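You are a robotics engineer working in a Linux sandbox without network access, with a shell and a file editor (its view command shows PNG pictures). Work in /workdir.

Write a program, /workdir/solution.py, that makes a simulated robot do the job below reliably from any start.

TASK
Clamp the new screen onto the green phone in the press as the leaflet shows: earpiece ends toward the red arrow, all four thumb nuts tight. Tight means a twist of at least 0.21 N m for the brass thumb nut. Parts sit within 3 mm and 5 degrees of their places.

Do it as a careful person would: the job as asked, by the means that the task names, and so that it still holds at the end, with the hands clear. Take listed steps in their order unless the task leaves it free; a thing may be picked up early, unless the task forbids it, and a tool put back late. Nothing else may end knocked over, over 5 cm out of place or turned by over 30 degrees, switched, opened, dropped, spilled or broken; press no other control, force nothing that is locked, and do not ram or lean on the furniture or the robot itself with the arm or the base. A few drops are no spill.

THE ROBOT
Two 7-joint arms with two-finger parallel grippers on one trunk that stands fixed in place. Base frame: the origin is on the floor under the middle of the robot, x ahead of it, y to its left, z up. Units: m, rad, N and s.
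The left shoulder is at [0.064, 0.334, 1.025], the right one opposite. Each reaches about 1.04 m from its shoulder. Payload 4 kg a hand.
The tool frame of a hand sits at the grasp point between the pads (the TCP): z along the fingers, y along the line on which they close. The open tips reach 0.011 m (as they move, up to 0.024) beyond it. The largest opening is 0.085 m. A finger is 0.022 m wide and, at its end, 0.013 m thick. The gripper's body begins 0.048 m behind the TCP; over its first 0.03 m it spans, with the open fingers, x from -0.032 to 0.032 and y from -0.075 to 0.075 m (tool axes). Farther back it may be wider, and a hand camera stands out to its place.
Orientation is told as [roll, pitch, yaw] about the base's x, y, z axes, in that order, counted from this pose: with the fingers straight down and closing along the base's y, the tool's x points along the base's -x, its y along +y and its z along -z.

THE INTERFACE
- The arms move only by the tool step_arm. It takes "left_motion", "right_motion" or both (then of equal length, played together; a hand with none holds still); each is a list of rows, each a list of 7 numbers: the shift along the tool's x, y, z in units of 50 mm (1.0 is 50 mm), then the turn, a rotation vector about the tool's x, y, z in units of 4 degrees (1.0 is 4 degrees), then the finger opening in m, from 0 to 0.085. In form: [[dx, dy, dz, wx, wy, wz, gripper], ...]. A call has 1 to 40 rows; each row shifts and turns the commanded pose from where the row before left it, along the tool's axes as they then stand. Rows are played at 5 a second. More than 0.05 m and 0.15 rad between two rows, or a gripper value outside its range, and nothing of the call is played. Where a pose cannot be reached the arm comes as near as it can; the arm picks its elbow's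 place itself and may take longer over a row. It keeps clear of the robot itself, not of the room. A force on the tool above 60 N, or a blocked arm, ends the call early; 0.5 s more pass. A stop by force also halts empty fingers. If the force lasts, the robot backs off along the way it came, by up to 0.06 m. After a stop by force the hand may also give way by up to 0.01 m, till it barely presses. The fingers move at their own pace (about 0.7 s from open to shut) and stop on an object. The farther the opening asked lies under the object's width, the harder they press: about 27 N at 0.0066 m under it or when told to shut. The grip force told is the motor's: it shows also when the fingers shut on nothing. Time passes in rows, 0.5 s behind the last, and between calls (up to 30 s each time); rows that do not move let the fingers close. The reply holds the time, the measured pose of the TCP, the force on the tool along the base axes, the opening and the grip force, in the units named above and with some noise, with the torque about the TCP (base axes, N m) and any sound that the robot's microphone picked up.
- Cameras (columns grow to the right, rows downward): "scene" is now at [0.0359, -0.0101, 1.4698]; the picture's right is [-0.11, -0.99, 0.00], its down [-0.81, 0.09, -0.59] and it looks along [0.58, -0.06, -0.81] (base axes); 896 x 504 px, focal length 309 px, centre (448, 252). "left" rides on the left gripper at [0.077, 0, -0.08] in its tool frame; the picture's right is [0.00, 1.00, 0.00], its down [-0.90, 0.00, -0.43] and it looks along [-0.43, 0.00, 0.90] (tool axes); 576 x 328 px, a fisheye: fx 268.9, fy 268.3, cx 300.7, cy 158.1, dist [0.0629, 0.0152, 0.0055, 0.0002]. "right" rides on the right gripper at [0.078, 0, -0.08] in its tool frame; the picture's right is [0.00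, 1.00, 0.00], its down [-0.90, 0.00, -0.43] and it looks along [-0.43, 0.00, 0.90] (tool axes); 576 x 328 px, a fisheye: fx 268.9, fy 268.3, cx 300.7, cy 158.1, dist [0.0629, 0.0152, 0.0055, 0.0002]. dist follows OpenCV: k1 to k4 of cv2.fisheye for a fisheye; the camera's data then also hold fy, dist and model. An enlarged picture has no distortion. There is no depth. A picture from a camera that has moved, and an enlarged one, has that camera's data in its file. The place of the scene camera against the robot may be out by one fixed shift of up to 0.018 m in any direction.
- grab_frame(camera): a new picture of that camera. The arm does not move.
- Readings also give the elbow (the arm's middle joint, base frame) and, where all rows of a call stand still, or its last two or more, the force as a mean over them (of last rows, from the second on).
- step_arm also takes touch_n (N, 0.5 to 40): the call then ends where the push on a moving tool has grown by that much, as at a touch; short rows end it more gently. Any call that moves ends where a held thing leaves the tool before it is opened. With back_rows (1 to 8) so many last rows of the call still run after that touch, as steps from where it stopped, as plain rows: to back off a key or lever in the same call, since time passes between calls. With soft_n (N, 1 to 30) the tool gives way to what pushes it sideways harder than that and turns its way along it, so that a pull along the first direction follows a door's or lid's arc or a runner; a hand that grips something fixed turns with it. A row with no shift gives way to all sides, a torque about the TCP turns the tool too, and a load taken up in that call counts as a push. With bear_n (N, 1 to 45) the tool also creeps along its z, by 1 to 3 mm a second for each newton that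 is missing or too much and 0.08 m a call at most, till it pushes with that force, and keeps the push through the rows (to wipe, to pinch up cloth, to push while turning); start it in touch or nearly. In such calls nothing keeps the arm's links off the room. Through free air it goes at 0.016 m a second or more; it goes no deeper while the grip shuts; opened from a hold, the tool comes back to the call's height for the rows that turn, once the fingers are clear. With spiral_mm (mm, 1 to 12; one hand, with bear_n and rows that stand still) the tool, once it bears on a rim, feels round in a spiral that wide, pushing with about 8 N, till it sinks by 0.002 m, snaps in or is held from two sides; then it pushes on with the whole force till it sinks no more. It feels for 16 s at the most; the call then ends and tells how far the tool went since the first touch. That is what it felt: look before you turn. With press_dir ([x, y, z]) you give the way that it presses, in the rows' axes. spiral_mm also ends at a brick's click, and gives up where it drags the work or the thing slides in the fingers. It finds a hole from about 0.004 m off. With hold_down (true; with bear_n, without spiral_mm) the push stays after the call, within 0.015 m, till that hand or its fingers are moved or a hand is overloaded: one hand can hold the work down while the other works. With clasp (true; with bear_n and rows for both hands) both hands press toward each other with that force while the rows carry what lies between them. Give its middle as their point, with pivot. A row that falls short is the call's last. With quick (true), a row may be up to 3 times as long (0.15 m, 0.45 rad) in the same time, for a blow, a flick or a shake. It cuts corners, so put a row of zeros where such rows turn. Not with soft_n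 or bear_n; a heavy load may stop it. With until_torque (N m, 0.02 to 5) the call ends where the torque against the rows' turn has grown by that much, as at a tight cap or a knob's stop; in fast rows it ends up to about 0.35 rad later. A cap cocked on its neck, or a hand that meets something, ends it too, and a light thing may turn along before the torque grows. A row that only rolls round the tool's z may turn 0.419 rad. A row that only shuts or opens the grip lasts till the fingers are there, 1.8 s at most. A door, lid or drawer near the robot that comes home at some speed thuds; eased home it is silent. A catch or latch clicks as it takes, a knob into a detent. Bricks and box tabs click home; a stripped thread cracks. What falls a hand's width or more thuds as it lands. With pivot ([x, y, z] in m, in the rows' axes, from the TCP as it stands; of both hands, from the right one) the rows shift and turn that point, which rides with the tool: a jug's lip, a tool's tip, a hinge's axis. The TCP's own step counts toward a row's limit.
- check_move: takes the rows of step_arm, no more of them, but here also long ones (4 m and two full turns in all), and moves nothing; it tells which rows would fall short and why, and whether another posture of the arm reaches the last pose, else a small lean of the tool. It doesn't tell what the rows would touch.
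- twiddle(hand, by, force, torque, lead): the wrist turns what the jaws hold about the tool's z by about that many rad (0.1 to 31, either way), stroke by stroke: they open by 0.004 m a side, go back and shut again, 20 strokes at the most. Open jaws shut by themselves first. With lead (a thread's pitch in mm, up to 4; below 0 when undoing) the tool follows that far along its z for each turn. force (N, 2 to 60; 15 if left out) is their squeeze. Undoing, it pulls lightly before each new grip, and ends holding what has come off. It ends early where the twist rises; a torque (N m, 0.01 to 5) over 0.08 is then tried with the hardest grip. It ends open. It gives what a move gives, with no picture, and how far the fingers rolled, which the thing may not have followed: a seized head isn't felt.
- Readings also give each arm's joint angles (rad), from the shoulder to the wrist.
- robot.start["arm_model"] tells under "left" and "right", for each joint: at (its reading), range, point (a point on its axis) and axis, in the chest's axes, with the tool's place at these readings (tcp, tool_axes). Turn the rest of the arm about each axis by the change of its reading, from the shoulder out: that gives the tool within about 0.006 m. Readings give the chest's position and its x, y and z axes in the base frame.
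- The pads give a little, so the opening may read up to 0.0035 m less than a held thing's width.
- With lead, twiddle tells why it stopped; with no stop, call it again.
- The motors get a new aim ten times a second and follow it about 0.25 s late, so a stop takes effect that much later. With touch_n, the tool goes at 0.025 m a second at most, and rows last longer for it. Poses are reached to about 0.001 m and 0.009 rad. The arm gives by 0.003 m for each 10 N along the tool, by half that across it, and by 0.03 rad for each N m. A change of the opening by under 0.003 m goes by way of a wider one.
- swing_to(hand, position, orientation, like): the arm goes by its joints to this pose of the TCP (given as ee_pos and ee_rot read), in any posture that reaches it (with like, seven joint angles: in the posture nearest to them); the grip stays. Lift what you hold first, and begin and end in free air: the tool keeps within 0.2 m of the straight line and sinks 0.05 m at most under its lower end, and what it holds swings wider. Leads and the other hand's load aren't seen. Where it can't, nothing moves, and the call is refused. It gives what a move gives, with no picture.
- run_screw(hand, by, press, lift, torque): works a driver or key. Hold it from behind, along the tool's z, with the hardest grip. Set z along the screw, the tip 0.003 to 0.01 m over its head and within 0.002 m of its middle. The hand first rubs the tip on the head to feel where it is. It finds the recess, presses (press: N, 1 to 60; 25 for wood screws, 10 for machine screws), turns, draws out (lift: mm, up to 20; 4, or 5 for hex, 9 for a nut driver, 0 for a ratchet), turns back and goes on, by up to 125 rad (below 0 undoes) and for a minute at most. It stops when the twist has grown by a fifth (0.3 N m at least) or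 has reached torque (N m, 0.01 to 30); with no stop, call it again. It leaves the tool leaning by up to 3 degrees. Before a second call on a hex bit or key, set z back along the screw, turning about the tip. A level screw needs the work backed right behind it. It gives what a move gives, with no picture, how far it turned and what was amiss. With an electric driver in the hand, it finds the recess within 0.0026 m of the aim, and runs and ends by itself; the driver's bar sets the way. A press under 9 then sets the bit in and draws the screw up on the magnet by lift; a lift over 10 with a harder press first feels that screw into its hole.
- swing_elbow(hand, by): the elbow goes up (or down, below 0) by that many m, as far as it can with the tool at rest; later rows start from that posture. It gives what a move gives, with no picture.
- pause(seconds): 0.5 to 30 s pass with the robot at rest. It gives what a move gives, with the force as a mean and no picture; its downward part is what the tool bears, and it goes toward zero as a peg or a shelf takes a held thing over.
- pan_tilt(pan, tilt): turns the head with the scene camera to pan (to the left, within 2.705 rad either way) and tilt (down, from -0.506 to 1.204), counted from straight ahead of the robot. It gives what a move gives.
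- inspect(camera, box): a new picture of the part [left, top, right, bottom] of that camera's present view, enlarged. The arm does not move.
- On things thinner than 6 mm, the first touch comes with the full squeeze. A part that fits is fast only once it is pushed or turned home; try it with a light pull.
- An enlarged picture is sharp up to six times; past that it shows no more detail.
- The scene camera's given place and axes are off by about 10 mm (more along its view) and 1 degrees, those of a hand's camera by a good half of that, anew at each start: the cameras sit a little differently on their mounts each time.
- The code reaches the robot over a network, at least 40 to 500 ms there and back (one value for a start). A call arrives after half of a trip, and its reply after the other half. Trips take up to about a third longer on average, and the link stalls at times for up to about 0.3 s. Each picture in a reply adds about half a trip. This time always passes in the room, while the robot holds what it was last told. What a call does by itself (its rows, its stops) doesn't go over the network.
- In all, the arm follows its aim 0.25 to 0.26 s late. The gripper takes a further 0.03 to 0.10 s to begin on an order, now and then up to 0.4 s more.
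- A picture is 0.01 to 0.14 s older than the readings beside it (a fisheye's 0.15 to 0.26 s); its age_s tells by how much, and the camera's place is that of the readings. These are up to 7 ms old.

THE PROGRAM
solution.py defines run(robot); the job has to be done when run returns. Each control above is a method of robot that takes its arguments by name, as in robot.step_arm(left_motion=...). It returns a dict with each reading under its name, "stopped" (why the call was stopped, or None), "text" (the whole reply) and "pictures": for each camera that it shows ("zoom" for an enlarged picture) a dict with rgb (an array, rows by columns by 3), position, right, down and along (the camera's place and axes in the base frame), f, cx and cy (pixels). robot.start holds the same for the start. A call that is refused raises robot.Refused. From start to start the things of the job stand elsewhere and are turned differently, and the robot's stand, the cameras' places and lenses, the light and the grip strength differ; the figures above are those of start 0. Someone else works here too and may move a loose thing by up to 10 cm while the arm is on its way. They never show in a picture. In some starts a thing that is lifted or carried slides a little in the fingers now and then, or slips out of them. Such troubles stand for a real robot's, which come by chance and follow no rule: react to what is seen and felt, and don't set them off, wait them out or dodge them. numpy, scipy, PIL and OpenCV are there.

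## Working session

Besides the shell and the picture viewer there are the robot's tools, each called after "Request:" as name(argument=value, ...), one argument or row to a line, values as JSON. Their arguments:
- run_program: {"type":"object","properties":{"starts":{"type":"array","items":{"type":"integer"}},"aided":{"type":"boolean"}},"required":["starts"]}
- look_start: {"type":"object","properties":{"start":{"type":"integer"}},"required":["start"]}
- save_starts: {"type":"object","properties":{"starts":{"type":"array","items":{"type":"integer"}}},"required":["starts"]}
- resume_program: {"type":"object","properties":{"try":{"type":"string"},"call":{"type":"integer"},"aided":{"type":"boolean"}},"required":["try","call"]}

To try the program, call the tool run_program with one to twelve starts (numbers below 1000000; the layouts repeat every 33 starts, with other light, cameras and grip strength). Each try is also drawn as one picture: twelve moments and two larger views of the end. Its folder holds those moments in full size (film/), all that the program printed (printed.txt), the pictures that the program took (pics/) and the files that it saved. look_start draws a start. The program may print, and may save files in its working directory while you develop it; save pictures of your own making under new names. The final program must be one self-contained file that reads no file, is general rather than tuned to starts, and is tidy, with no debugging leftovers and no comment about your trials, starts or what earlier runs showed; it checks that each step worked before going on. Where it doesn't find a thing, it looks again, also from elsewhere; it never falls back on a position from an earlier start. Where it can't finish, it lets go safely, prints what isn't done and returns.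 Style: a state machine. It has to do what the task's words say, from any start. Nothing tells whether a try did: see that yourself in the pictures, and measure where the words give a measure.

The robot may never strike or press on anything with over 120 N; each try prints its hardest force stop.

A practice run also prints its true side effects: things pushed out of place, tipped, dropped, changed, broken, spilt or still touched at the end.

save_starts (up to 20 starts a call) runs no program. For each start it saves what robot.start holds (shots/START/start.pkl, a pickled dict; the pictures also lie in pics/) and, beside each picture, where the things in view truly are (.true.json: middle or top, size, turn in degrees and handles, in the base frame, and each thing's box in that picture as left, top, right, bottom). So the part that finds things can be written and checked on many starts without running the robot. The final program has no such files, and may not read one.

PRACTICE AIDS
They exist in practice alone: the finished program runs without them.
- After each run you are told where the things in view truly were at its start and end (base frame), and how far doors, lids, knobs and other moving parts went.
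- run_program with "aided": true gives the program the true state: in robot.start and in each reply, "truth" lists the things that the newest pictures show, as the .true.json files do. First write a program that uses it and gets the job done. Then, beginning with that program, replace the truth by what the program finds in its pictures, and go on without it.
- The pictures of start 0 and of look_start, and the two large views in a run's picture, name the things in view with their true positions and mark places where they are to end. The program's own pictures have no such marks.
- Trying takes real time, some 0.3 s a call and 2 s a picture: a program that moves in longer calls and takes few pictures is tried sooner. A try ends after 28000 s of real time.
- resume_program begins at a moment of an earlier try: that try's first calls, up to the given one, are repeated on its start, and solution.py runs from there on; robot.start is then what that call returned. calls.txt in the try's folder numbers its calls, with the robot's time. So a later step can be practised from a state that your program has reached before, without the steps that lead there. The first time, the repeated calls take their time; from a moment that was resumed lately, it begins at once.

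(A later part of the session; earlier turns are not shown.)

```bash
cd /workdir/dev; cat 10_geom.py 20_view.py 30_fit.py 35_kinds.py
```

```text
import cv2
import numpy as np
from scipy.optimize import least_squares
from scipy.spatial.transform import Rotation

MM = 0.001
UP = np.array([0.0, 0.0, 1.0])
DOWNWARD = np.diag([-1.0, 1.0, -1.0])


# ---------------------------------------------------------------- geometry

def unit(v):
    return v / np.linalg.norm(v, axis=-1, keepdims=True)


def turn(axis, degrees):
    return Rotation.from_euler(axis, degrees, degrees=True).as_matrix()


def spin(vector):
    return Rotation.from_rotvec(vector).as_matrix()


def spin_between(a, b):
    """The rotation vector (base axes) that takes the axes a to the axes b."""
    return Rotation.from_matrix(b @ a.T).as_rotvec()


def degrees_between(a, b):
    return float(np.degrees(np.arccos(np.clip(unit(a) @ unit(b), -1, 1))))


def wrap(degrees):
    return (degrees + 180.0) % 360.0 - 180.0


class Pose:
    """A rigid frame: its origin p and its axes, the columns of R."""

    def __init__(self, p=(0, 0, 0), R=None):
        self.p = np.array(p, float)
        self.R = np.eye(3) if R is None else np.array(R, float)

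    def __matmul__(self, other):
        return Pose(self.p + self.R @ other.p, self.R @ other.R)

    def inverse(self):
        return Pose(-self.R.T @ self.p, self.R.T)

    def to_outer(self, points):
        return np.asarray(points) @ self.R.T + self.p

    def to_inner(self, points):
        return (np.asarray(points) - self.p) @ self.R

    def shifted(self, by):
        return Pose(self.p + by, self.R)

    def nudged(self, step):
        """Shifted by step[:3] and turned about its own origin by step[3:] (outer axes)."""
        return Pose(self.p + step[:3], spin(step[3:]) @ self.R)

    def step_to(self, other):
        return np.r_[other.p - self.p, spin_between(self.R, other.R)]

    @property
    def yaw(self):
        return float(np.degrees(np.arctan2(self.R[1, 0], self.R[0, 0])))

    @property
    def tilt(self):
        return float(np.degrees(np.arccos(min(1.0, abs(self.R[2, 2])))))


# ---------------------------------------------------------------- pictures

LENS_R = Rotation.from_euler("xyz", [-25.5, 0, 90], degrees=True).as_matrix()
LENS = Pose([0.0775, 0.0, -0.080], LENS_R)      # a hand camera in its tool frame, as told
BENCH_COLOUR = np.array([150.0, 136.0, 98.0])   # pictures are balanced to this bench colour

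CHANNELS = {
    "light": (0.33, 0.34, 0.33),
    "red": (1.0, -1.0, 0.0),
    "blue": (-1.0, 0.0, 1.0),
    "green": (-1.0, 1.0, 0.0),
    "warm": (0.7, 0.3, -1.0),
}


def tip_reach(opening):
    """How far the finger tips stand out beyond the TCP at this opening."""
    return 0.011 + np.sqrt(0.0575 ** 2 - (opening / 2 - 0.0057) ** 2) - 0.04405


def corners(x, y, z):
    return np.array([[a, b, c] for a in x for b in y for c in z], float)


class Eye:
    """What is learnt about one hand camera: its true mount and its colour gains."""

    def __init__(self):
        self.mount = LENS
        self.gain = np.ones(3)
        self.known = False


class View:
    """An enlarged (pinhole) picture and the tool pose from which it was taken."""

    def __init__(self, picture, tool, eye, opening):
        self.rgb = picture["rgb"]
        self.f = float(picture["f"])
        self.centre = np.array([picture["cx"], picture["cy"]], float) - 0.5
        self.tool, self.eye, self.opening = tool, eye, opening
        self.slack = np.zeros(6)
        self._channels = {}

    @property
    def camera(self):
        return self.tool.nudged(self.slack) @ self.eye.mount

    def project(self, points):
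        inner = self.camera.to_inner(points)
        return self.centre + self.f * inner[..., :2] / np.maximum(inner[..., 2:], 0.005)

    def colours(self):
        return self.rgb.astype(np.float32) * self.eye.gain.astype(np.float32)

    def channel(self, name):
        if name not in self._channels:
            plain = self.colours() @ np.array(CHANNELS[name], np.float32)
            self._channels[name] = cv2.GaussianBlur(plain, (0, 0), 0.9)
        return self._channels[name]

    def slopes(self, name, border):
        """The channel's gradient, with strong edges counting no more than clear ones, in a blank border."""
        if (name, border) not in self._channels:
            smooth = cv2.GaussianBlur(self.channel(name), (0, 0), 1.5)
            slopes = np.dstack([cv2.Sobel(smooth, cv2.CV_32F, 1, 0), cv2.Sobel(smooth, cv2.CV_32F, 0, 1)]) / 8
            slopes *= self.clear()[..., None] / (np.linalg.norm(slopes, axis=2, keepdims=True) + FAINTEST_EDGE[name])
            self._channels[name, border] = np.pad(slopes, ((border, border), (border, border), (0, 0)))
        return self._channels[name, border]

    def on_level(self, pixel, z):
        camera = self.camera
        ray = camera.R @ np.r_[(pixel - self.centre) / self.f, 1.0]
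        return camera.p + ray * (z - camera.p[2]) / ray[2]

    def clear(self, covers=()):
        """1 where the picture is hidden neither by the gripper nor by these sets of points."""
        half, tip = self.opening / 2, tip_reach(self.opening)
        blocks = [corners((-0.04, 0.04), (-0.06, 0.06), (-0.075, -0.044))]
        for side in (-1, 1):
            blocks.append(corners((-0.0125, 0.0125), (side * (half - 0.0015), side * (half + 0.016)),
                                  (tip - 0.04, tip + 0.0015)))
            blocks.append(corners((-0.021, 0.021), (side * (half - 0.004), side * (half + 0.038)),
                                  (-0.07, tip - 0.037)))
        mask, tool = np.ones(self.rgb.shape[:2], np.uint8), self.tool.nudged(self.slack)
        for block in [*map(tool.to_outer, blocks), *covers]:
            outline = np.clip(self.project(block), -5000, 5000)
            cv2.fillConvexPoly(mask, cv2.convexHull(outline.astype(np.int32)), 0)
        return mask

    def shows(self, points):
        pixels = self.project(points).astype(np.float32).reshape(1, -1, 2)
        return cv2.remap(self.clear(), pixels, None, cv2.INTER_NEAREST)[0] > 0

    def from_above(self, grid):
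        """The colours seen at a grid of points, and where they are seen at all."""
        pixels = self.project(grid).astype(np.float32)
        return (cv2.remap(self.colours(), pixels, None, cv2.INTER_LINEAR),
                cv2.remap(self.clear(), pixels, None, cv2.INTER_NEAREST) > 0)


# ---------------------------------------------------------------- fitting outlines to pictures

class Outline:
    """Points along one contour of a thing, with the way out of it at each.

    The contour encloses more (sign 1) or less (sign -1) of a colour channel than lies round it.
    With `wall`, it is the top rim of a side that deep, whose foot is the edge seen where the side shows.
    A `fine` contour is too small to be looked for from far off.
    """

    def __init__(self, points, outward, channel, sign, wall=0.0, fine=False):
        self.points, self.outward = np.array(points, float), np.array(outward, float)
        self.channel, self.sign, self.wall, self.fine = channel, sign, wall, fine

    def seen_from(self, place):
        facing_us = np.sum((place - self.points) * self.outward, axis=1) > 0
        return self.points - np.outer(facing_us * self.wall, UP)


def polygon(vertices, z, margin, spacing=4 * MM):
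    """Points on the sides of an anticlockwise polygon, leaving out its corners."""
    points, outward = [], []
    for a, b in zip(np.array(vertices), np.roll(vertices, -1, axis=0)):
        length, along = np.linalg.norm(b - a), unit(b - a)
        for s in np.linspace(margin, length - margin, max(3, round(length / spacing))):
            points.append([*(a + s * along), z])
            outward.append([along[1], -along[0], 0])
    return points, outward


def rectangle(half_x, half_y, z, margin, centre=(0, 0), spacing=4 * MM):
    signs = np.array([(1, 1), (-1, 1), (-1, -1), (1, -1)])
    return polygon(signs * (half_x, half_y) + centre, z, margin, spacing)


def circles(centres, radius, z, count=14):
    angles = np.arange(count) * 2 * np.pi / count
    ring = np.c_[np.cos(angles), np.sin(angles), np.zeros(count)]
    return np.vstack([radius * ring + (x, y, z) for x, y in centres]), np.vstack([ring] * len(centres))


def edge_normals(view, pose, outline):
    """The contour's points in the base frame, their pixels, the picture's normals there and pixels per metre."""
    world = pose.to_outer(outline.seen_from(pose.to_inner(view.camera.p)))
    outward = outline.outward @ pose.R.T
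    pixels = view.project(world)
    tangent = view.project(world + 1e-4 * np.cross(pose.R[:, 2], outward)) - pixels
    normals = unit(np.c_[tangent[:, 1], -tangent[:, 0]] + 1e-12)
    normals *= np.sign(np.sum(normals * (view.project(world + 1e-4 * outward) - pixels), axis=1, keepdims=True))
    return world, pixels, normals, view.f / np.maximum(view.camera.to_inner(world)[:, 2], 0.01)


def find_edges(view, pose, outline, reach, clear):
    """Where the picture has the contour's edge, within `reach` of where the pose puts it."""
    world, pixels, normals, scale = edge_normals(view, pose, outline)
    span = max(2.5, reach * np.median(scale))
    steps = np.arange(-np.ceil(span) - 1, np.ceil(span) + 1.1, 0.5)
    lines = (pixels[:, None] + steps[:, None] * normals[:, None]).astype(np.float32)
    values = cv2.remap(view.channel(outline.channel), lines, None, cv2.INTER_CUBIC)
    shown = cv2.remap(clear, lines, None, cv2.INTER_NEAREST) > 0
    drop = outline.sign * (values[:, :-2] - values[:, 2:])
    peaks = (drop[:, 1:-1] >= drop[:, :-2]) & (drop[:, 1:-1] > drop[:, 2:]) & shown[:, :-4] & shown[:, 4:]
    merit = peaks * np.maximum(drop[:, 1:-1], 0) * (1 - 0.5 * (steps[2:-2] / (span + 1)) ** 2)
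    best, each = merit.argmax(axis=1), np.arange(len(world))
    before, at, after = drop[each, best], drop[each, best + 1], drop[each, best + 2]
    offsets = steps[best + 2] + 0.25 * (before - after) / np.minimum(before - 2 * at + after, -1e-6)
    visible = shown[:, len(steps) // 2]
    found = visible & (merit[each, best] > 0) & (at > FAINTEST_EDGE[outline.channel])
    return world, normals, offsets, span, found, visible


def fit(things, views, reaches, loose_views=True, loose_mount=False):
    """Moves the things (and a little the views, and the camera's mount) till their outlines lie on the edges seen.

    Each thing's `match` becomes the share of its visible outline that lies on an edge.
    """
    eye = views[0].eye
    size = 6 * (len(things) + len(views) + 1)
    for reach in reaches:
        normal, pull = np.zeros((size, size)), np.zeros(size)
        for t, thing in enumerate(things):
            counts = np.zeros((len(views), 2))
            for v, view in enumerate(views):
                camera, tool = view.camera, view.tool.nudged(view.slack)
                slots = np.r_[6 * t:6 * t + 6, 6 * (len(things) + v):6 * (len(things) + v) + 6, size - 6:size]
                clear = view.clear([cover.hull(1.5 * MM) for cover in thing.covers])
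                for outline in thing.outlines:
                    if outline.fine and reach > 3 * MM:
                        continue
                    world, normals, offsets, span, found, visible = find_edges(view, thing.pose, outline, reach, clear)
                    counts[v] += np.sum(found & (np.abs(offsets) < 1.2)), visible.sum()
                    world, normals, offsets = world[found], normals[found], offsets[found]
                    inner = camera.to_inner(world)
                    slope = np.c_[normals, -np.sum(normals * inner[:, :2], axis=1) / inner[:, 2]]
                    slope = (slope * view.f / inner[:, 2:]) @ camera.R.T
                    rows = np.c_[slope, np.cross(world - thing.pose.p, slope),
                                 -slope, -np.cross(world - tool.p, slope),
                                 -slope @ tool.R, -np.cross(world - camera.p, slope) @ tool.R]
                    width = span * (0.6 if reach > 3 * MM else 0.3)
                    weights = 1 / (1 + (offsets / width) ** 2) ** 2 / width ** 2
                    normal[np.ix_(slots, slots)] += rows.T @ (rows * weights[:, None])
                    pull[slots] += rows.T @ (weights * offsets)
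            thing.matches = counts[:, 0] / np.maximum(counts[:, 1], 20)
            thing.match = counts[:, 0].sum() / max(counts[:, 1].sum(), 20)
        doubts = [thing.doubt for thing in things] + [VIEW_DOUBT if loose_views else FIXED] * len(views)
        doubts.append(MOUNT_DOUBT if loose_mount else FIXED)
        strayed = [thing.expected.step_to(thing.pose) for thing in things]
        strayed += [view.slack * loose_views for view in views] + [LENS.step_to(eye.mount) * loose_mount]
        stiffness = np.concatenate(doubts) ** -2.0
        step = np.linalg.solve(normal + np.diag(stiffness), pull - stiffness * np.concatenate(strayed)).reshape(-1, 6)
        for thing, change in zip(things, step):
            thing.pose = thing.pose.nudged(change)
        for view, change in zip(views, step[len(things):]):
            view.slack = view.slack + change
        eye.mount = eye.mount.nudged(step[-1])


def edge_support(view, pose, outlines, radius):
    """For each shift of the picture up to `radius` pixels, how much of the outlines would lie on edges."""
    support = np.zeros((2 * radius + 1, 2 * radius + 1), np.float32)
    for outline in outlines:
        slopes = view.slopes(outline.channel, radius)
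        _, pixels, normals, _ = edge_normals(view, pose, outline)
        for (u, v), normal in zip(np.round(pixels).astype(int), -outline.sign * normals):
            if 0 <= u < view.rgb.shape[1] and 0 <= v < view.rgb.shape[0]:
                support += slopes[v:v + 2 * radius + 1, u:u + 2 * radius + 1] @ normal.astype(np.float32)
    return support


def search(thing, view, within, lifts=(0.0,), yaws=(0.0,)):
    """Puts the thing at the level shift, lift (along the line of sight) and yaw that suit the picture best."""
    camera = view.camera
    depth = camera.to_inner(thing.pose.p)[2]
    radius = int(within * view.f / depth)
    sight = unit(camera.p - thing.pose.p)
    best = (-np.inf, thing.pose)
    for lift in lifts:
        for yaw in yaws:
            pose = Pose(thing.pose.p + lift * sight, turn("z", yaw) @ thing.pose.R)
            support = edge_support(view, pose, thing.outlines, radius)
            v, u = np.unravel_index(support.argmax(), support.shape)
            if support[v, u] > best[0]:
                pixel = view.project(pose.p) + (u - radius, v - radius)
                best = (support[v, u], Pose(view.on_level(pixel, pose.p[2]), pose.R))
    thing.pose = best[1]
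    return best[0]


FAINTEST_EDGE = {"light": 3.0, "red": 3.0, "blue": 3.0, "green": 2.5, "warm": 1.5}
FIXED = np.full(6, 1e-8)
VIEW_DOUBT = np.array([0.35 * MM] * 3 + [0.0008] * 3)
MOUNT_DOUBT = np.array([5 * MM, 5 * MM, 9 * MM] + [0.012] * 3)

# ---------------------------------------------------------------- the things of the job

def four(x, y):
    return [(x, y), (-x, -y), (x, -y), (-x, y)]


class Hold:
    """Where fingers take a part, in mm: its width there, how far off its middle they may be, the top of
    the faces that they press on, how high their tips should be, and the least of those faces that will do."""

    def __init__(self, width, offset, top, tips, least):
        self.width, self.offset, self.top, self.tips, self.least = np.array([width, offset, top, tips, least]) * MM


class Kind:
    """What one sort of thing is like, in its own frame: the origin under its middle, x along it, z up.

    blocks:  its shape, as boxes (x, y, half length, half width, top), the whole footprint first.
    patches: its looks from above, as (colour class, weight, x, y, half length, half width, rim);
             with a rim, the patch is the band of that width round the box.
    alike:   the turn, in degrees, after which it looks the same (0: it is round).
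    hold:    how a loose one is gripped; lean: how far, in rad, it is apt to lie out of level.
    """

    def __init__(self, name, blocks, patches, outlines, alike, hold=None, lean=1e-5):
        self.name, self.outlines, self.alike, self.hold, self.lean = name, outlines, alike, hold, lean
        self.blocks = np.array(blocks, float) * MM
        self.patches = [(colour, weight, *(np.array(box) * MM)) for colour, weight, *box in patches]
        self.half, self.height = self.blocks[0, 2:4], self.blocks[:, 4].max()


PRESS_FLOOR = 12 * MM
STUDS = np.array(four(56, 48)) * MM
STUD_TOP = PRESS_FLOOR + 36.6 * MM
PLATE_THICKNESS = 6.5 * MM

PRESS = Kind(
    "press",
    [(0, 0, 94, 65, 12)] + [(x, y, 7, 7, 32) for x, y in four(56, 48)] + [(x, y, 4, 4, 49) for x, y in four(56, 48)]
    + [(x, y, 3, 10, 27) for x, y in four(64, 26)] + [(x, y, 10, 3, 27) for x, y in four(57, 33)],
    [("dark", 0.4, 0, 0, 92, 63, 0), ("grey", 0.6, 0, 0, 92, 63, 0), ("red", 0.2, 78, 0, 5, 8, 0),
     ("grey", -0.7, 0, 0, 102, 73, 15)],
    [Outline(*rectangle(0.0945, 0.0656, PRESS_FLOOR, 0.008, spacing=0.008), "warm", -1, wall=PRESS_FLOOR),
     Outline(*circles(four(0.084, 0.055), 0.00323, PRESS_FLOOR + 0.001), "light", 1, fine=True),
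     Outline(*polygon([(0.0892, 0), (0.073, 0.01317), (0.073, -0.01317)], PRESS_FLOOR, 0.002), "red", 1, fine=True),
     Outline(*rectangle(0.0056, 0.0351, PRESS_FLOOR, 0.0015, (-0.08105, 0), 0.005), "light", 1, fine=True),
     Outline(*circles(STUDS, 0.007, PRESS_FLOOR + 0.020), "light", 1, fine=True),
     Outline(*circles(STUDS, 0.003, STUD_TOP, 8), "light", 1, fine=True)],
    alike=360)

RACK = Kind(
    "rack",
    [(0, 0, 148, 90, 3)] + [(x, y, 3.5, 23, 11) for x, y in four(34, 46) + four(114, 46)],
    [("blue", 1.3, 0, 0, 148, 90, 0), ("blue", -2.0, 0, 0, 150, 92, 20)],
    [Outline(*rectangle(0.1478, 0.0898, 0.003, 0.008, spacing=0.010), "blue", 1, wall=0.003)],
    alike=180)

PAD = Kind(
    "pad",
    [(0, 0, 60.5, 29.5, 5)],
    [("orange", 1.0, 0, 0, 58, 27, 0), ("orange", -0.6, 0, 0, 64, 33, 10)],
    [Outline(*rectangle(0.0605, 0.0295, 0.0047, 0.005), "red", 1, wall=0.0035)],
    alike=180, hold=Hold(59, 24, 5, 0.2, 1.5), lean=0.15)

PHONE = Kind(
    "phone",
    [(0, 0, 60.5, 29.5, 9)],
    [("pale", 0.4, 41, 0, 14, 24, 0), ("pale", 0.2, -47, 10, 9, 14, 0), ("pale", -0.4, -5, 0, 24, 17, 0),
     ("grey", 0.3, -5, 0, 28, 25, 0), ("orange", 0.15, -42, -13, 5, 6, 0), ("pale", -0.6, 0, 0, 64, 33, 10)],
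    [Outline(*rectangle(0.05843, 0.02745, 0.0078, 0.005, spacing=0.006), "light", 1),
     Outline(*rectangle(0.02894, 0.02116, 0.0077, 0.002, (-0.00486, 0)), "light", -1),
     Outline(*rectangle(0.0060, 0.0073, 0.0077, 0.0015, (-0.04224, -0.0132)), "warm", 1, fine=True),
     Outline(*circles([(0.05196, -0.0159)], 0.002, 0.0078, 8), "light", -1, fine=True)],
    alike=360, hold=Hold(59, 24, 9, 1.5, 2.5), lean=0.15)

SCREEN = Kind(
    "screen",
    [(0, 0, 58.8, 27.9, 3.2)],
    [("pale", 0.3, 52, 0, 6, 25, 0), ("pale", 0.3, -52, 0, 6, 25, 0), ("dark", 0.4, 0, 0, 42, 22, 0),
     ("grey", 0.2, 0, 0, 56, 26, 0), ("pale", -0.6, 0, 0, 62, 31, 10)],
    [Outline(*rectangle(0.05827, 0.02774, 0.0032, 0.005, spacing=0.006), "light", 1, wall=0.0003),
     Outline(*rectangle(0.04531, 0.02533, 0.0032, 0.002, (-0.0004, 0), 0.005), "light", -1),
     Outline(*rectangle(0.00132, 0.00775, 0.0032, 0.001, (0.05154, 0), 0.002), "light", -1, fine=True),
     Outline(*circles([(0.05154, -0.016)], 0.0016, 0.0032, 8), "light", -1, fine=True)],
    alike=360, hold=Hold(55.8, 24, 3.2, 0.2, 0.9), lean=0.15)

PLATE = Kind(
    "plate",
    [(0, 0, 70, 61, 6.5), (0, 0, 26, 9, 34)],
    [("dark", 0.6, 0, 0, 23, 6, 0), ("dark", -0.8, 0, 0, 36, 22, 12), ("glass", 0.5, 0, 0, 36, 22, 34),
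     ("glass", -0.3, 0, 0, 74, 65, 10)],
    [Outline(*rectangle(0.0701, 0.0611, 0.007, 0.004, spacing=0.006), "warm", -1, wall=0.007),
     Outline(*rectangle(0.02577, 0.0088, 0.0317, 0.004, spacing=0.003), "light", -1, wall=0.024),
     Outline(*circles(STUDS, 0.0048, 0.0), "warm", 1, wall=-0.007, fine=True)],
    alike=180, hold=Hold(17.5, 0, 32, 11, 12), lean=0.05)

NUT = Kind(
    "nut",
    [(0, 0, 14, 14, 15)],
    [("brass", 1.1, 0, 0, 4, 4, 7), ("brass", -1.0, 0, 0, 19, 19, 7)],
    [Outline(*circles([(0, 0)], 0.0135, 0.0152, 40), "warm", 1, wall=0.010),
     Outline(*circles([(0, 0)], 0.0039, 0.0152, 20), "light", -1, fine=True)],
    alike=0, hold=Hold(27.5, 0, 15, 3, 6), lean=0.02)


class Thing:
    """One thing of some kind, where it was last seen."""

    def __init__(self, kind, pose):
        self.kind, self.outlines = kind, kind.outlines
        self.match, self.matches = 0.0, []
        self.covers = []
        self.expect(pose)

    def expect(self, pose, shift=0.05, lift=None, lean=None, yaw=0.3):
        """Starts the next fit from this pose, trusting it to about these amounts."""
        self.pose = self.expected = pose
        lift = lift or (0.0003 + 0.06 * self.kind.lean)
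        lean = lean or self.kind.lean
        self.doubt = np.array([shift, shift, lift, lean, lean, yaw if self.kind.alike else 1e-5])

    def pin(self):
        """Holds it where it is in the fits to come."""
        self.expected, self.doubt = self.pose, FIXED

    def footprint(self, z=0.0, margin=0.0, spacing=0.01):
        """Points all over it at this height of its own."""
        x, y = (np.linspace(-h - margin, h + margin, 2 + int(2 * h / spacing)) for h in self.kind.half)
        return self.pose.to_outer(corners(x, y, [z]))

    def hull(self, margin=0.0):
        x, y = ((-h - margin, h + margin) for h in self.kind.half)
        return self.pose.to_outer(corners(x, y, (0, self.kind.height)))
```

```bash
cd /workdir/dev; cat 40_survey.py 45_bench.py 50_arm.py
```

```text
# ---------------------------------------------------------------- finding things on the bench

class Chart:
    """A level grid over the bench."""
    LOW, HIGH = np.array([0.20, -0.80]), np.array([1.05, 0.40])

    def __init__(self, cell):
        self.cell = cell
        self.x, self.y = (np.arange(low, high, cell) for low, high in zip(self.LOW, self.HIGH))
        self.shape = len(self.x), len(self.y)

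    def points(self, z):
        return corners(self.x, self.y, [z]).reshape(*self.shape, 3)

    def index(self, points):
        cells = np.round((np.asarray(points)[..., :2] - self.LOW) / self.cell).astype(int)
        return np.clip(cells[..., 0], 0, self.shape[0] - 1), np.clip(cells[..., 1], 0, self.shape[1] - 1)

    def region(self, points):
        mask = np.zeros(self.shape, np.uint8)
        cells = (points[:, 1::-1] - self.LOW[::-1]) / self.cell
        cv2.fillConvexPoly(mask, cv2.convexHull(np.round(16 * cells).astype(np.int32)), 1, shift=4)
        return mask > 0


COARSE, FINE = Chart(2.5 * MM), Chart(1 * MM)


def ramp(values, none, full):
    return np.clip((values - none) / (full - none), 0, 1)


def balance(view, level):
    """Sets the camera's gains by the bench, the commonest strong warm colour in the picture."""
    view.eye.gain = np.ones(3)
    colours, seen = view.from_above(COARSE.points(level))
    colours = colours[seen & (colours.min(axis=2) > 15)]
    tints = np.log(colours[:, [0, 2]] / colours[:, 1:2])
    counts, reds, blues = np.histogram2d(*tints.T, bins=80, range=[(-0.8, 0.8), (-1.1, 0.5)])
    counts = cv2.GaussianBlur(counts, (0, 0), 1.0)
    peaks = np.argwhere((counts == cv2.dilate(counts, np.ones((5, 5)))) & (counts > 0.25 * counts.max()))
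    red, blue = min(peaks, key=lambda peak: peak[1] - 0.3 * peak[0])
    bench = np.abs(tints - (reds[red] + 0.01, blues[blue] + 0.01)).max(axis=1) < 0.04
    view.eye.gain = BENCH_COLOUR / np.median(colours[bench], axis=0)


def colour_classes(views, level):
    """Maps of how much each spot of the bench looks orange, blue, brass and so on."""
    maps, seen = [], []
    for view in views:
        colours, shown = view.from_above(COARSE.points(level + 6 * MM))
        logs = np.log((cv2.blur(colours, (2, 2), anchor=(0, 0)) + 4) / (BENCH_COLOUR + 4)).astype(np.float32)
        red, blue, light = logs[..., 0] - logs[..., 1], logs[..., 2] - logs[..., 1], logs[..., 1]
        grey = ramp(blue, 0.12, 0.24) * ramp(red, -0.5, -0.35) * ramp(red, 0.25, 0.1)
        maps.append({
            "orange": ramp(red, 0.12, 0.26) * ramp(blue, 0.05, -0.1),
            "blue": ramp(red, -0.3, -0.5) * ramp(blue, 0.2, 0.4),
            "red": ramp(red, 0.3, 0.5) * ramp(blue, -0.1, 0.1),
            "brass": ramp(blue, -0.15, -0.45) * ramp(red, 0.6, 0.45),
            "glass": ramp(blue, 0.04, 0.11) * ramp(red, -0.45, -0.3) * ramp(light, -0.7, -0.5),
            "grey": grey,
            "pale": grey * ramp(light, -0.1, 0.15),
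            "dark": grey * ramp(light, -0.1, -0.35),
            "bench": ramp(np.hypot(red, blue), 0.14, 0.09) * ramp(light, -0.9, -0.7),
            "light": light,
        })
        seen.append(shown)
    classes = {"seen": np.any(seen, axis=0)}
    for name in maps[0]:
        layers = np.array([layer[name] for layer in maps]) * seen
        mean = layers.sum(axis=0) / np.maximum(np.sum(seen, axis=0), 1)
        classes[name] = (layers.max(axis=0) if name in ("brass", "bench") else mean).astype(np.float32)
    return classes


def likely_places(kind, classes, level, count):
    """The best few (likeness, pose) for this kind of thing."""
    reach = int(np.hypot(*kind.half) / COARSE.cell) + 12
    offsets = corners(*[np.arange(-reach, reach + 1) * COARSE.cell] * 2, [0]).reshape(2 * reach + 1, -1, 3)
    yaws = np.arange(0, max(kind.alike, 1), 7.5)
    likeness = np.zeros((len(yaws), *COARSE.shape), np.float32)
    for layer, yaw in zip(likeness, yaws):
        inner, kernels = offsets @ turn("z", yaw), {}
        for colour, weight, x, y, half_x, half_y, rim in kind.patches:
            beyond = np.maximum(np.abs(inner[..., 0] - x) - half_x, np.abs(inner[..., 1] - y) - half_y)
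            patch = ramp(beyond - rim, 1 * MM, -1 * MM) - (rim > 0) * ramp(beyond, 1 * MM, -1 * MM)
            kernels[colour] = kernels.get(colour, 0) + weight * patch / patch.sum()
        for colour, kernel in kernels.items():
            layer += cv2.filter2D(classes[colour], -1, kernel.astype(np.float32), borderType=cv2.BORDER_CONSTANT)
    best, places = likeness.max(axis=0), []
    for _ in range(count):
        i, j = np.unravel_index(best.argmax(), best.shape)
        pose = Pose([COARSE.x[i], COARSE.y[j], level], turn("z", yaws[likeness[:, i, j].argmax()]))
        places.append((float(best[i, j]), pose))
        cv2.circle(best, (int(j), int(i)), int(1.5 * kind.half[1] / COARSE.cell), -1.0, -1)
    return places


def identify(kind, pose, views):
    """The thing of this kind near this pose, lying whichever way round suits the pictures best."""
    views = [view for view in views if view.shows(Thing(kind, pose).footprint()).mean() > 0.7]
    tries = []
    for yaw in (0, 180) if kind.alike == 360 else (0,):
        thing = Thing(kind, Pose(pose.p, pose.R @ turn("z", yaw)))
        if views:
            fit([thing], views, np.array([8, 8, 6, 6, 4, 4, 3, 3, 2, 2]) * MM, loose_views=False)
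        tries.append(thing)
    return max(tries, key=lambda thing: thing.match)


def press_in(view, near):
    """The press as one picture alone shows it, with the camera taken to sit where it is now believed to."""
    press = Thing(PRESS, near)
    search(press, view, 35 * MM, lifts=np.arange(-24, 25, 4) * MM, yaws=(-2, -1, 0, 1, 2))
    press.expect(press.pose, lift=0.02, lean=0.02)
    fit([press], [view], np.array([3, 3, 2, 2, 1.5, 1]) * MM, loose_views=False)
    return press


def calibrate(press, views):
    """Finds the camera's mount, and the press as far as it is in doubt, from several pictures of it."""
    eye = views[0].eye
    sightings = [(view, press_in(view, press.pose)) for view in views]
    sightings = [(view.tool, view.camera.inverse() @ seen.pose) for view, seen in sightings if seen.match > 0.5]
    if len(sightings) < 2:
        return False

    def misfit(x):
        mount, pose = LENS.nudged(x[:6]), press.expected.nudged(x[6:] * press.doubt)
        gaps = [pose.step_to(tool @ mount @ seen) / ([MM] * 3 + [0.01] * 3) for tool, seen in sightings]
        return np.concatenate([*gaps, x[:6] / MOUNT_DOUBT, x[6:]])

    x = least_squares(misfit, np.zeros(12), loss="soft_l1").x
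    eye.mount, press.pose = LENS.nudged(x[:6]), press.expected.nudged(x[6:] * press.doubt)
    fit([press], views, np.array([3, 2, 2, 1.5, 1, 1, 1]) * MM, loose_mount=True)
    return np.sum(press.matches > 0.55) >= len(views) - 1

# ---------------------------------------------------------------- what is known of the bench

LEAFLET_ORDER = [PAD, PHONE, SCREEN, PAD, PLATE, NUT, NUT, NUT, NUT]


class Relief:
    """The heights of all that stands on the bench, for testing where a hand can be."""

    def __init__(self, bench, without=()):
        self.heights = (bench.level + bench.clutter).astype(np.float32)
        for thing in bench.things():
            if not any(thing is other for other in without):
                for x, y, half_x, half_y, top in thing.kind.blocks:
                    self.add_face(thing.pose.to_outer(corners((x - half_x, x + half_x), (y - half_y, y + half_y), [top])),
                                  thing.pose.R[:, 2])
        self.close = cv2.dilate(self.heights, np.ones((3, 3)))
        self.roomy = cv2.dilate(self.heights, np.ones((21, 21)))

    def add_face(self, face, normal):
        i, j = np.nonzero(FINE.region(face))
        z = face[0, 2] - ((FINE.x[i] - face[0, 0]) * normal[0] + (FINE.y[j] - face[0, 1]) * normal[1]) / normal[2]
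        self.heights[i, j] = np.maximum(self.heights[i, j], z)

    def under(self, points):
        return self.heights[FINE.index(points)]

    def depth(self, points, roomy=False):
        """How deep the deepest of these points lies in things (below 0: how clear they all are)."""
        return np.max((self.roomy if roomy else self.close)[FINE.index(points)] - points[..., 2], axis=-1)

    def flat_spots(self, half_x, half_y):
        """The middles of all level patches of this size."""
        window = np.ones((2 * int(half_x / FINE.cell) + 1, 2 * int(half_y / FINE.cell) + 1))
        top, bottom = cv2.dilate(self.heights, window), cv2.erode(self.heights, window)
        i, j = 5 * np.array(np.nonzero(((top - bottom < 0.5 * MM) & (top > 0.0) & (top < 2.0))[::5, ::5]))
        return np.c_[FINE.x[i], FINE.y[j], top[i, j]]


class Bench:
    """The press, the rack, the loose parts, those already put in, and all else that is in the way."""

    def __init__(self, press):
        self.press, self.rack = press, None
        self.loose, self.stack = [], []
        self.wall = -np.inf
        self.clutter = np.zeros(FINE.shape)

    @property
    def level(self):
        return self.press.pose.p[2]

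    def things(self):
        return [self.press, *filter(None, [self.rack]), *self.stack, *self.loose]

    def survey(self, views):
        classes = colour_classes(views, self.level)
        self.rack = self.rack or next(iter(self.find(RACK, 1, classes, views)), None)
        self.loose = []
        wanted = LEAFLET_ORDER[len(self.stack):]
        self.loose = [thing for kind in dict.fromkeys(wanted)
                      for thing in self.find(kind, wanted.count(kind), classes, views)]
        self.chart_clutter(classes)

    def find(self, kind, count, classes, views):
        relief, found = Relief(self), []
        for likeness, pose in likely_places(kind, classes, self.level, LEAFLET_ORDER.count(kind) + 3):
            if likeness < 0.5 or sum(score > 1.3 for score, _ in found) >= count:
                break
            if kind.hold:
                support = np.median(relief.under(Thing(kind, pose).footprint()))
                pose.p[2] = np.clip(support, self.level, self.level + STUD_TOP) + 0.02 * kind.lean
            thing = identify(kind, pose, views)
            known = [other for other in self.stack + [other for _, other in found] if other.kind is kind]
            if all(np.linalg.norm(thing.pose.p - other.pose.p) > 0.012 for other in known):
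                found.append((0.5 * likeness + thing.match, thing))
        return [thing for score, thing in sorted(found, key=lambda pair: -pair[0]) if score > 1.05][:count]

    def chart_clutter(self, classes):
        """Finds the side wall, the bench's near edge, and whatever else is neither bench nor a known thing."""
        row, column = COARSE.index(self.press.pose.p)
        across = np.median(classes["light"][row - 50:row + 70], axis=0)
        crease = cv2.blur(across[None], (17, 1))[0] - across
        seen = cv2.erode(classes["seen"][row].astype(np.uint8)[None], np.ones((1, 21)))[0]
        crease = (crease * seen)[:column - 45]
        self.wall = COARSE.y[crease.argmax()] if crease.max() > 0.08 else -np.inf
        bare = classes["bench"] * ramp(classes["light"], -0.5, -0.2)
        along = bare[:row - 35, COARSE.y > self.wall].mean(axis=1)
        edge = COARSE.x[2 + np.argmax(along[4:] - along[:-4])]

        odd = classes["bench"] < 0.3
        odd[(COARSE.x < edge + 0.01)[:, None] | (COARSE.y < self.wall + 0.02)] = False
        for thing in self.things():
            odd[COARSE.region(thing.hull(margin=0.008 + 0.2 * thing.kind.height))] = False
        odd = cv2.morphologyEx(odd.astype(np.uint8), cv2.MORPH_OPEN, np.ones((6, 6)))
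        _, labels, stats, _ = cv2.connectedComponentsWithStats(odd)
        standing = (stats[labels, cv2.CC_STAT_AREA] * COARSE.cell ** 2 > 0.015) & (COARSE.x > COARSE.x[row])[:, None]
        standing = np.logical_or.accumulate(standing & (odd > 0) & classes["seen"], axis=0)
        heights = np.where(standing, 0.28, 0.025 * odd)
        self.clutter = heights[COARSE.index(FINE.points(0))]
        self.clutter[FINE.x < edge] = -2.0
        self.clutter[:, FINE.y < self.wall] = 2.0

# ---------------------------------------------------------------- the arms

UPPER_ARM, FOREARM, HAND_LENGTH = 0.4208, 0.3144, 0.3095
WIDE = 0.085
ELBOW_ROOM = 0.10


def facing(yaw, pitch=0.0, roll=0.0):
    """Tool axes: fingers down and the camera behind them (toward the robot) at yaw 0."""
    return turn("z", yaw) @ turn("y", pitch) @ turn("x", roll) @ DOWNWARD


class Chain:
    """The joints of one arm, for choosing postures with the elbow up."""

    def __init__(self, model, chest):
        self.at = np.array(model["at"])
        self.points = np.array(model["point"]) + chest
        self.axes = unit(np.array(model["axis"], float))
        self.limits = np.array(model["range"])
        self.tool = Pose(np.array(model["tcp"]) + chest, np.array(model["tool_axes"]).T)
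        self.shoulder = np.r_[self.points[0, :2], self.points[1, 2]]

    def forward(self, angles):
        frame, points, axes = Pose(), [], []
        turns = spin(self.axes * (angles - self.at)[:, None])
        for point, axis, R in zip(self.points, self.axes, turns):
            points.append(frame.to_outer(point))
            axes.append(frame.R @ axis)
            frame = frame @ Pose(point - R @ point, R)
        return frame @ self.tool, np.array(points), np.array(axes)

    def solve(self, goal, seed, swivel):
        angles = np.array(seed, float)
        for _ in range(60):
            tool, points, axes = self.forward(angles)
            error = np.r_[tool.step_to(goal), swivel - angles[2]]
            if np.abs(error).max() < 5e-4:
                return angles
            jacobian = np.vstack([np.cross(axes, tool.p - points).T, axes.T, np.eye(7)[2]])
            step = jacobian.T @ np.linalg.solve(jacobian @ jacobian.T + 1e-4 * np.eye(7), error)
            angles += step * min(1.0, 0.5 / np.abs(step).max())
        return None

    def stretch(self, p, R):
        """The share of the arm's full length that these tool poses take."""
        return np.linalg.norm(p - HAND_LENGTH * R[..., 2] - self.shoulder, axis=-1) / (UPPER_ARM + FOREARM)

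    def posture(self, goals, wall=-np.inf):
        """Joint angles for the first goal from which the others follow, the elbow off the wall; or None."""
        toward = goals[0].p - self.shoulder
        seed = [np.arctan2(toward[1], toward[0]) * self.axes[0, 2], 0.6, 0, 1.3, 0, 1.2, 0]
        for swivel in (0.0, 0.35, -0.35, 0.7, -0.7):
            path = [self.solve(goals[0], seed, swivel)]
            if path[0] is None:
                return None
            path[0][6] = np.radians(wrap(np.degrees(path[0][6])))
            for goal in goals[1:]:
                if path[-1] is not None:
                    path.append(self.solve(goal, path[-1], swivel))
            if (path[-1] is not None and self.forward(path[0])[1][3, 1] > wall + ELBOW_ROOM
                    and np.all((path > self.limits[:, 0] + 0.1) & (path < self.limits[:, 1] - 0.1))):
                return path[0]
        return None


class Arm:
    """One arm, its gripper and its camera. It keeps track of the commanded pose."""

    def __init__(self, robot, name):
        self.robot, self.name = robot, name
        self.reply = robot.start
        self.chain = Chain(robot.start["arm_model"][name], np.array(robot.start["chest position"]))
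        self.lens = robot.start["pictures"][name]
        self.eye = Eye()
        self.aim = self.measured
        self.opening = WIDE

    def reading(self, what):
        return self.reply[f"{self.name}_{what}"]

    @property
    def measured(self):
        return Pose(self.reading("ee_pos"), Rotation.from_euler("xyz", self.reading("ee_rot")).as_matrix() @ DOWNWARD)

    @property
    def joints(self):
        return np.array(self.reading("joint angles"))

    @property
    def width(self):
        return self.reading("gripper_width")

    def rows(self, start, goal, pace):
        step = start.step_to(goal)
        count = int(max(1, np.ceil(np.linalg.norm(step[:3]) / pace), np.ceil(np.linalg.norm(step[3:]) / 0.12)))
        rows = []
        for i in range(count):
            R = start.nudged(step * i / count).R
            rows.append([*(R.T @ step[:3] / count / 0.05), *(np.degrees(R.T @ step[3:] / count) / 4), self.opening])
        return rows

    def play(self, rows, **options):
        rows = [[float(value) for value in row] for row in rows]
        for first in range(0, len(rows), 40):
            self.reply = self.robot.step_arm(**{f"{self.name}_motion": rows[first:first + 40]}, **options)
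            if self.reply["stopped"]:
                return False
        return True

    def still(self, count):
        return [[0, 0, 0, 0, 0, 0, self.opening]] * count

    def move(self, *goals, pace=0.04, rest=1, **options):
        """Straight lines through the goals. Tells whether the last one was reached."""
        rows, start = [], self.aim
        for goal in goals:
            rows += self.rows(start, goal, pace)
            start = goal
        arrived = self.play(rows + self.still(rest), **options) and "out of reach" not in self.reply["text"]
        self.aim = goals[-1] if arrived else self.measured
        return arrived

    def swing(self, goal, like=None):
        like = self.chain.posture([goal]) if like is None else like
        if like is None:
            return False
        angles = Rotation.from_matrix(goal.R @ DOWNWARD).as_euler("xyz")
        try:
            self.reply = self.robot.swing_to(hand=self.name, position=goal.p.tolist(),
                                             orientation=angles.tolist(), like=like.tolist())
        except self.robot.Refused:
            return False
        self.aim = self.measured if self.reply["stopped"] else goal
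        return not self.reply["stopped"]

    def grip(self, opening):
        self.opening = opening
        self.play(self.still(1))

    def look(self, points):
        """An enlarged picture that takes in these points."""
        inner = (self.aim @ self.eye.mount).to_inner(points)
        across = np.hypot(inner[:, 0], inner[:, 1])
        angle = np.arctan2(across, inner[:, 2])
        bent = angle * np.polyval([*self.lens["dist"][::-1], 1.0], angle ** 2)
        pixels = inner[:, :2] * (self.lens["f"] * bent / np.maximum(across, 1e-9))[:, None]
        pixels += (self.lens["cx"], self.lens["cy"])
        height, width = self.lens["rgb"].shape[:2]
        low = np.clip(pixels.min(0), 0, (width - 40, height - 40))
        high = np.clip(pixels.max(0), low + 40, (width, height))
        return self.enlarge([*low, *high])

    def enlarge(self, box):
        picture = self.robot.inspect(camera=self.name, box=[int(v) for v in box])["pictures"]["zoom"]
        axes = Rotation.from_matrix(np.array([picture["right"], picture["down"], picture["along"]]).T).as_matrix()
        by_camera = Pose(picture["position"], axes) @ LENS.inverse()
        tool = by_camera.nudged(by_camera.step_to(self.measured) / 2)
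        tool = tool.shifted(0.4 * (self.aim.p - tool.p))
        return View(picture, tool, self.eye, self.width)


def viewpoint(target, distance, R, below=0.0):
    """The tool pose with axes R whose camera has the target this far ahead (and `below` rad down)."""
    camera = R @ LENS.R
    place = np.array(target) - distance * (camera @ (0, np.sin(below), np.cos(below)))
    return Pose(place - R @ LENS.p, R)
```

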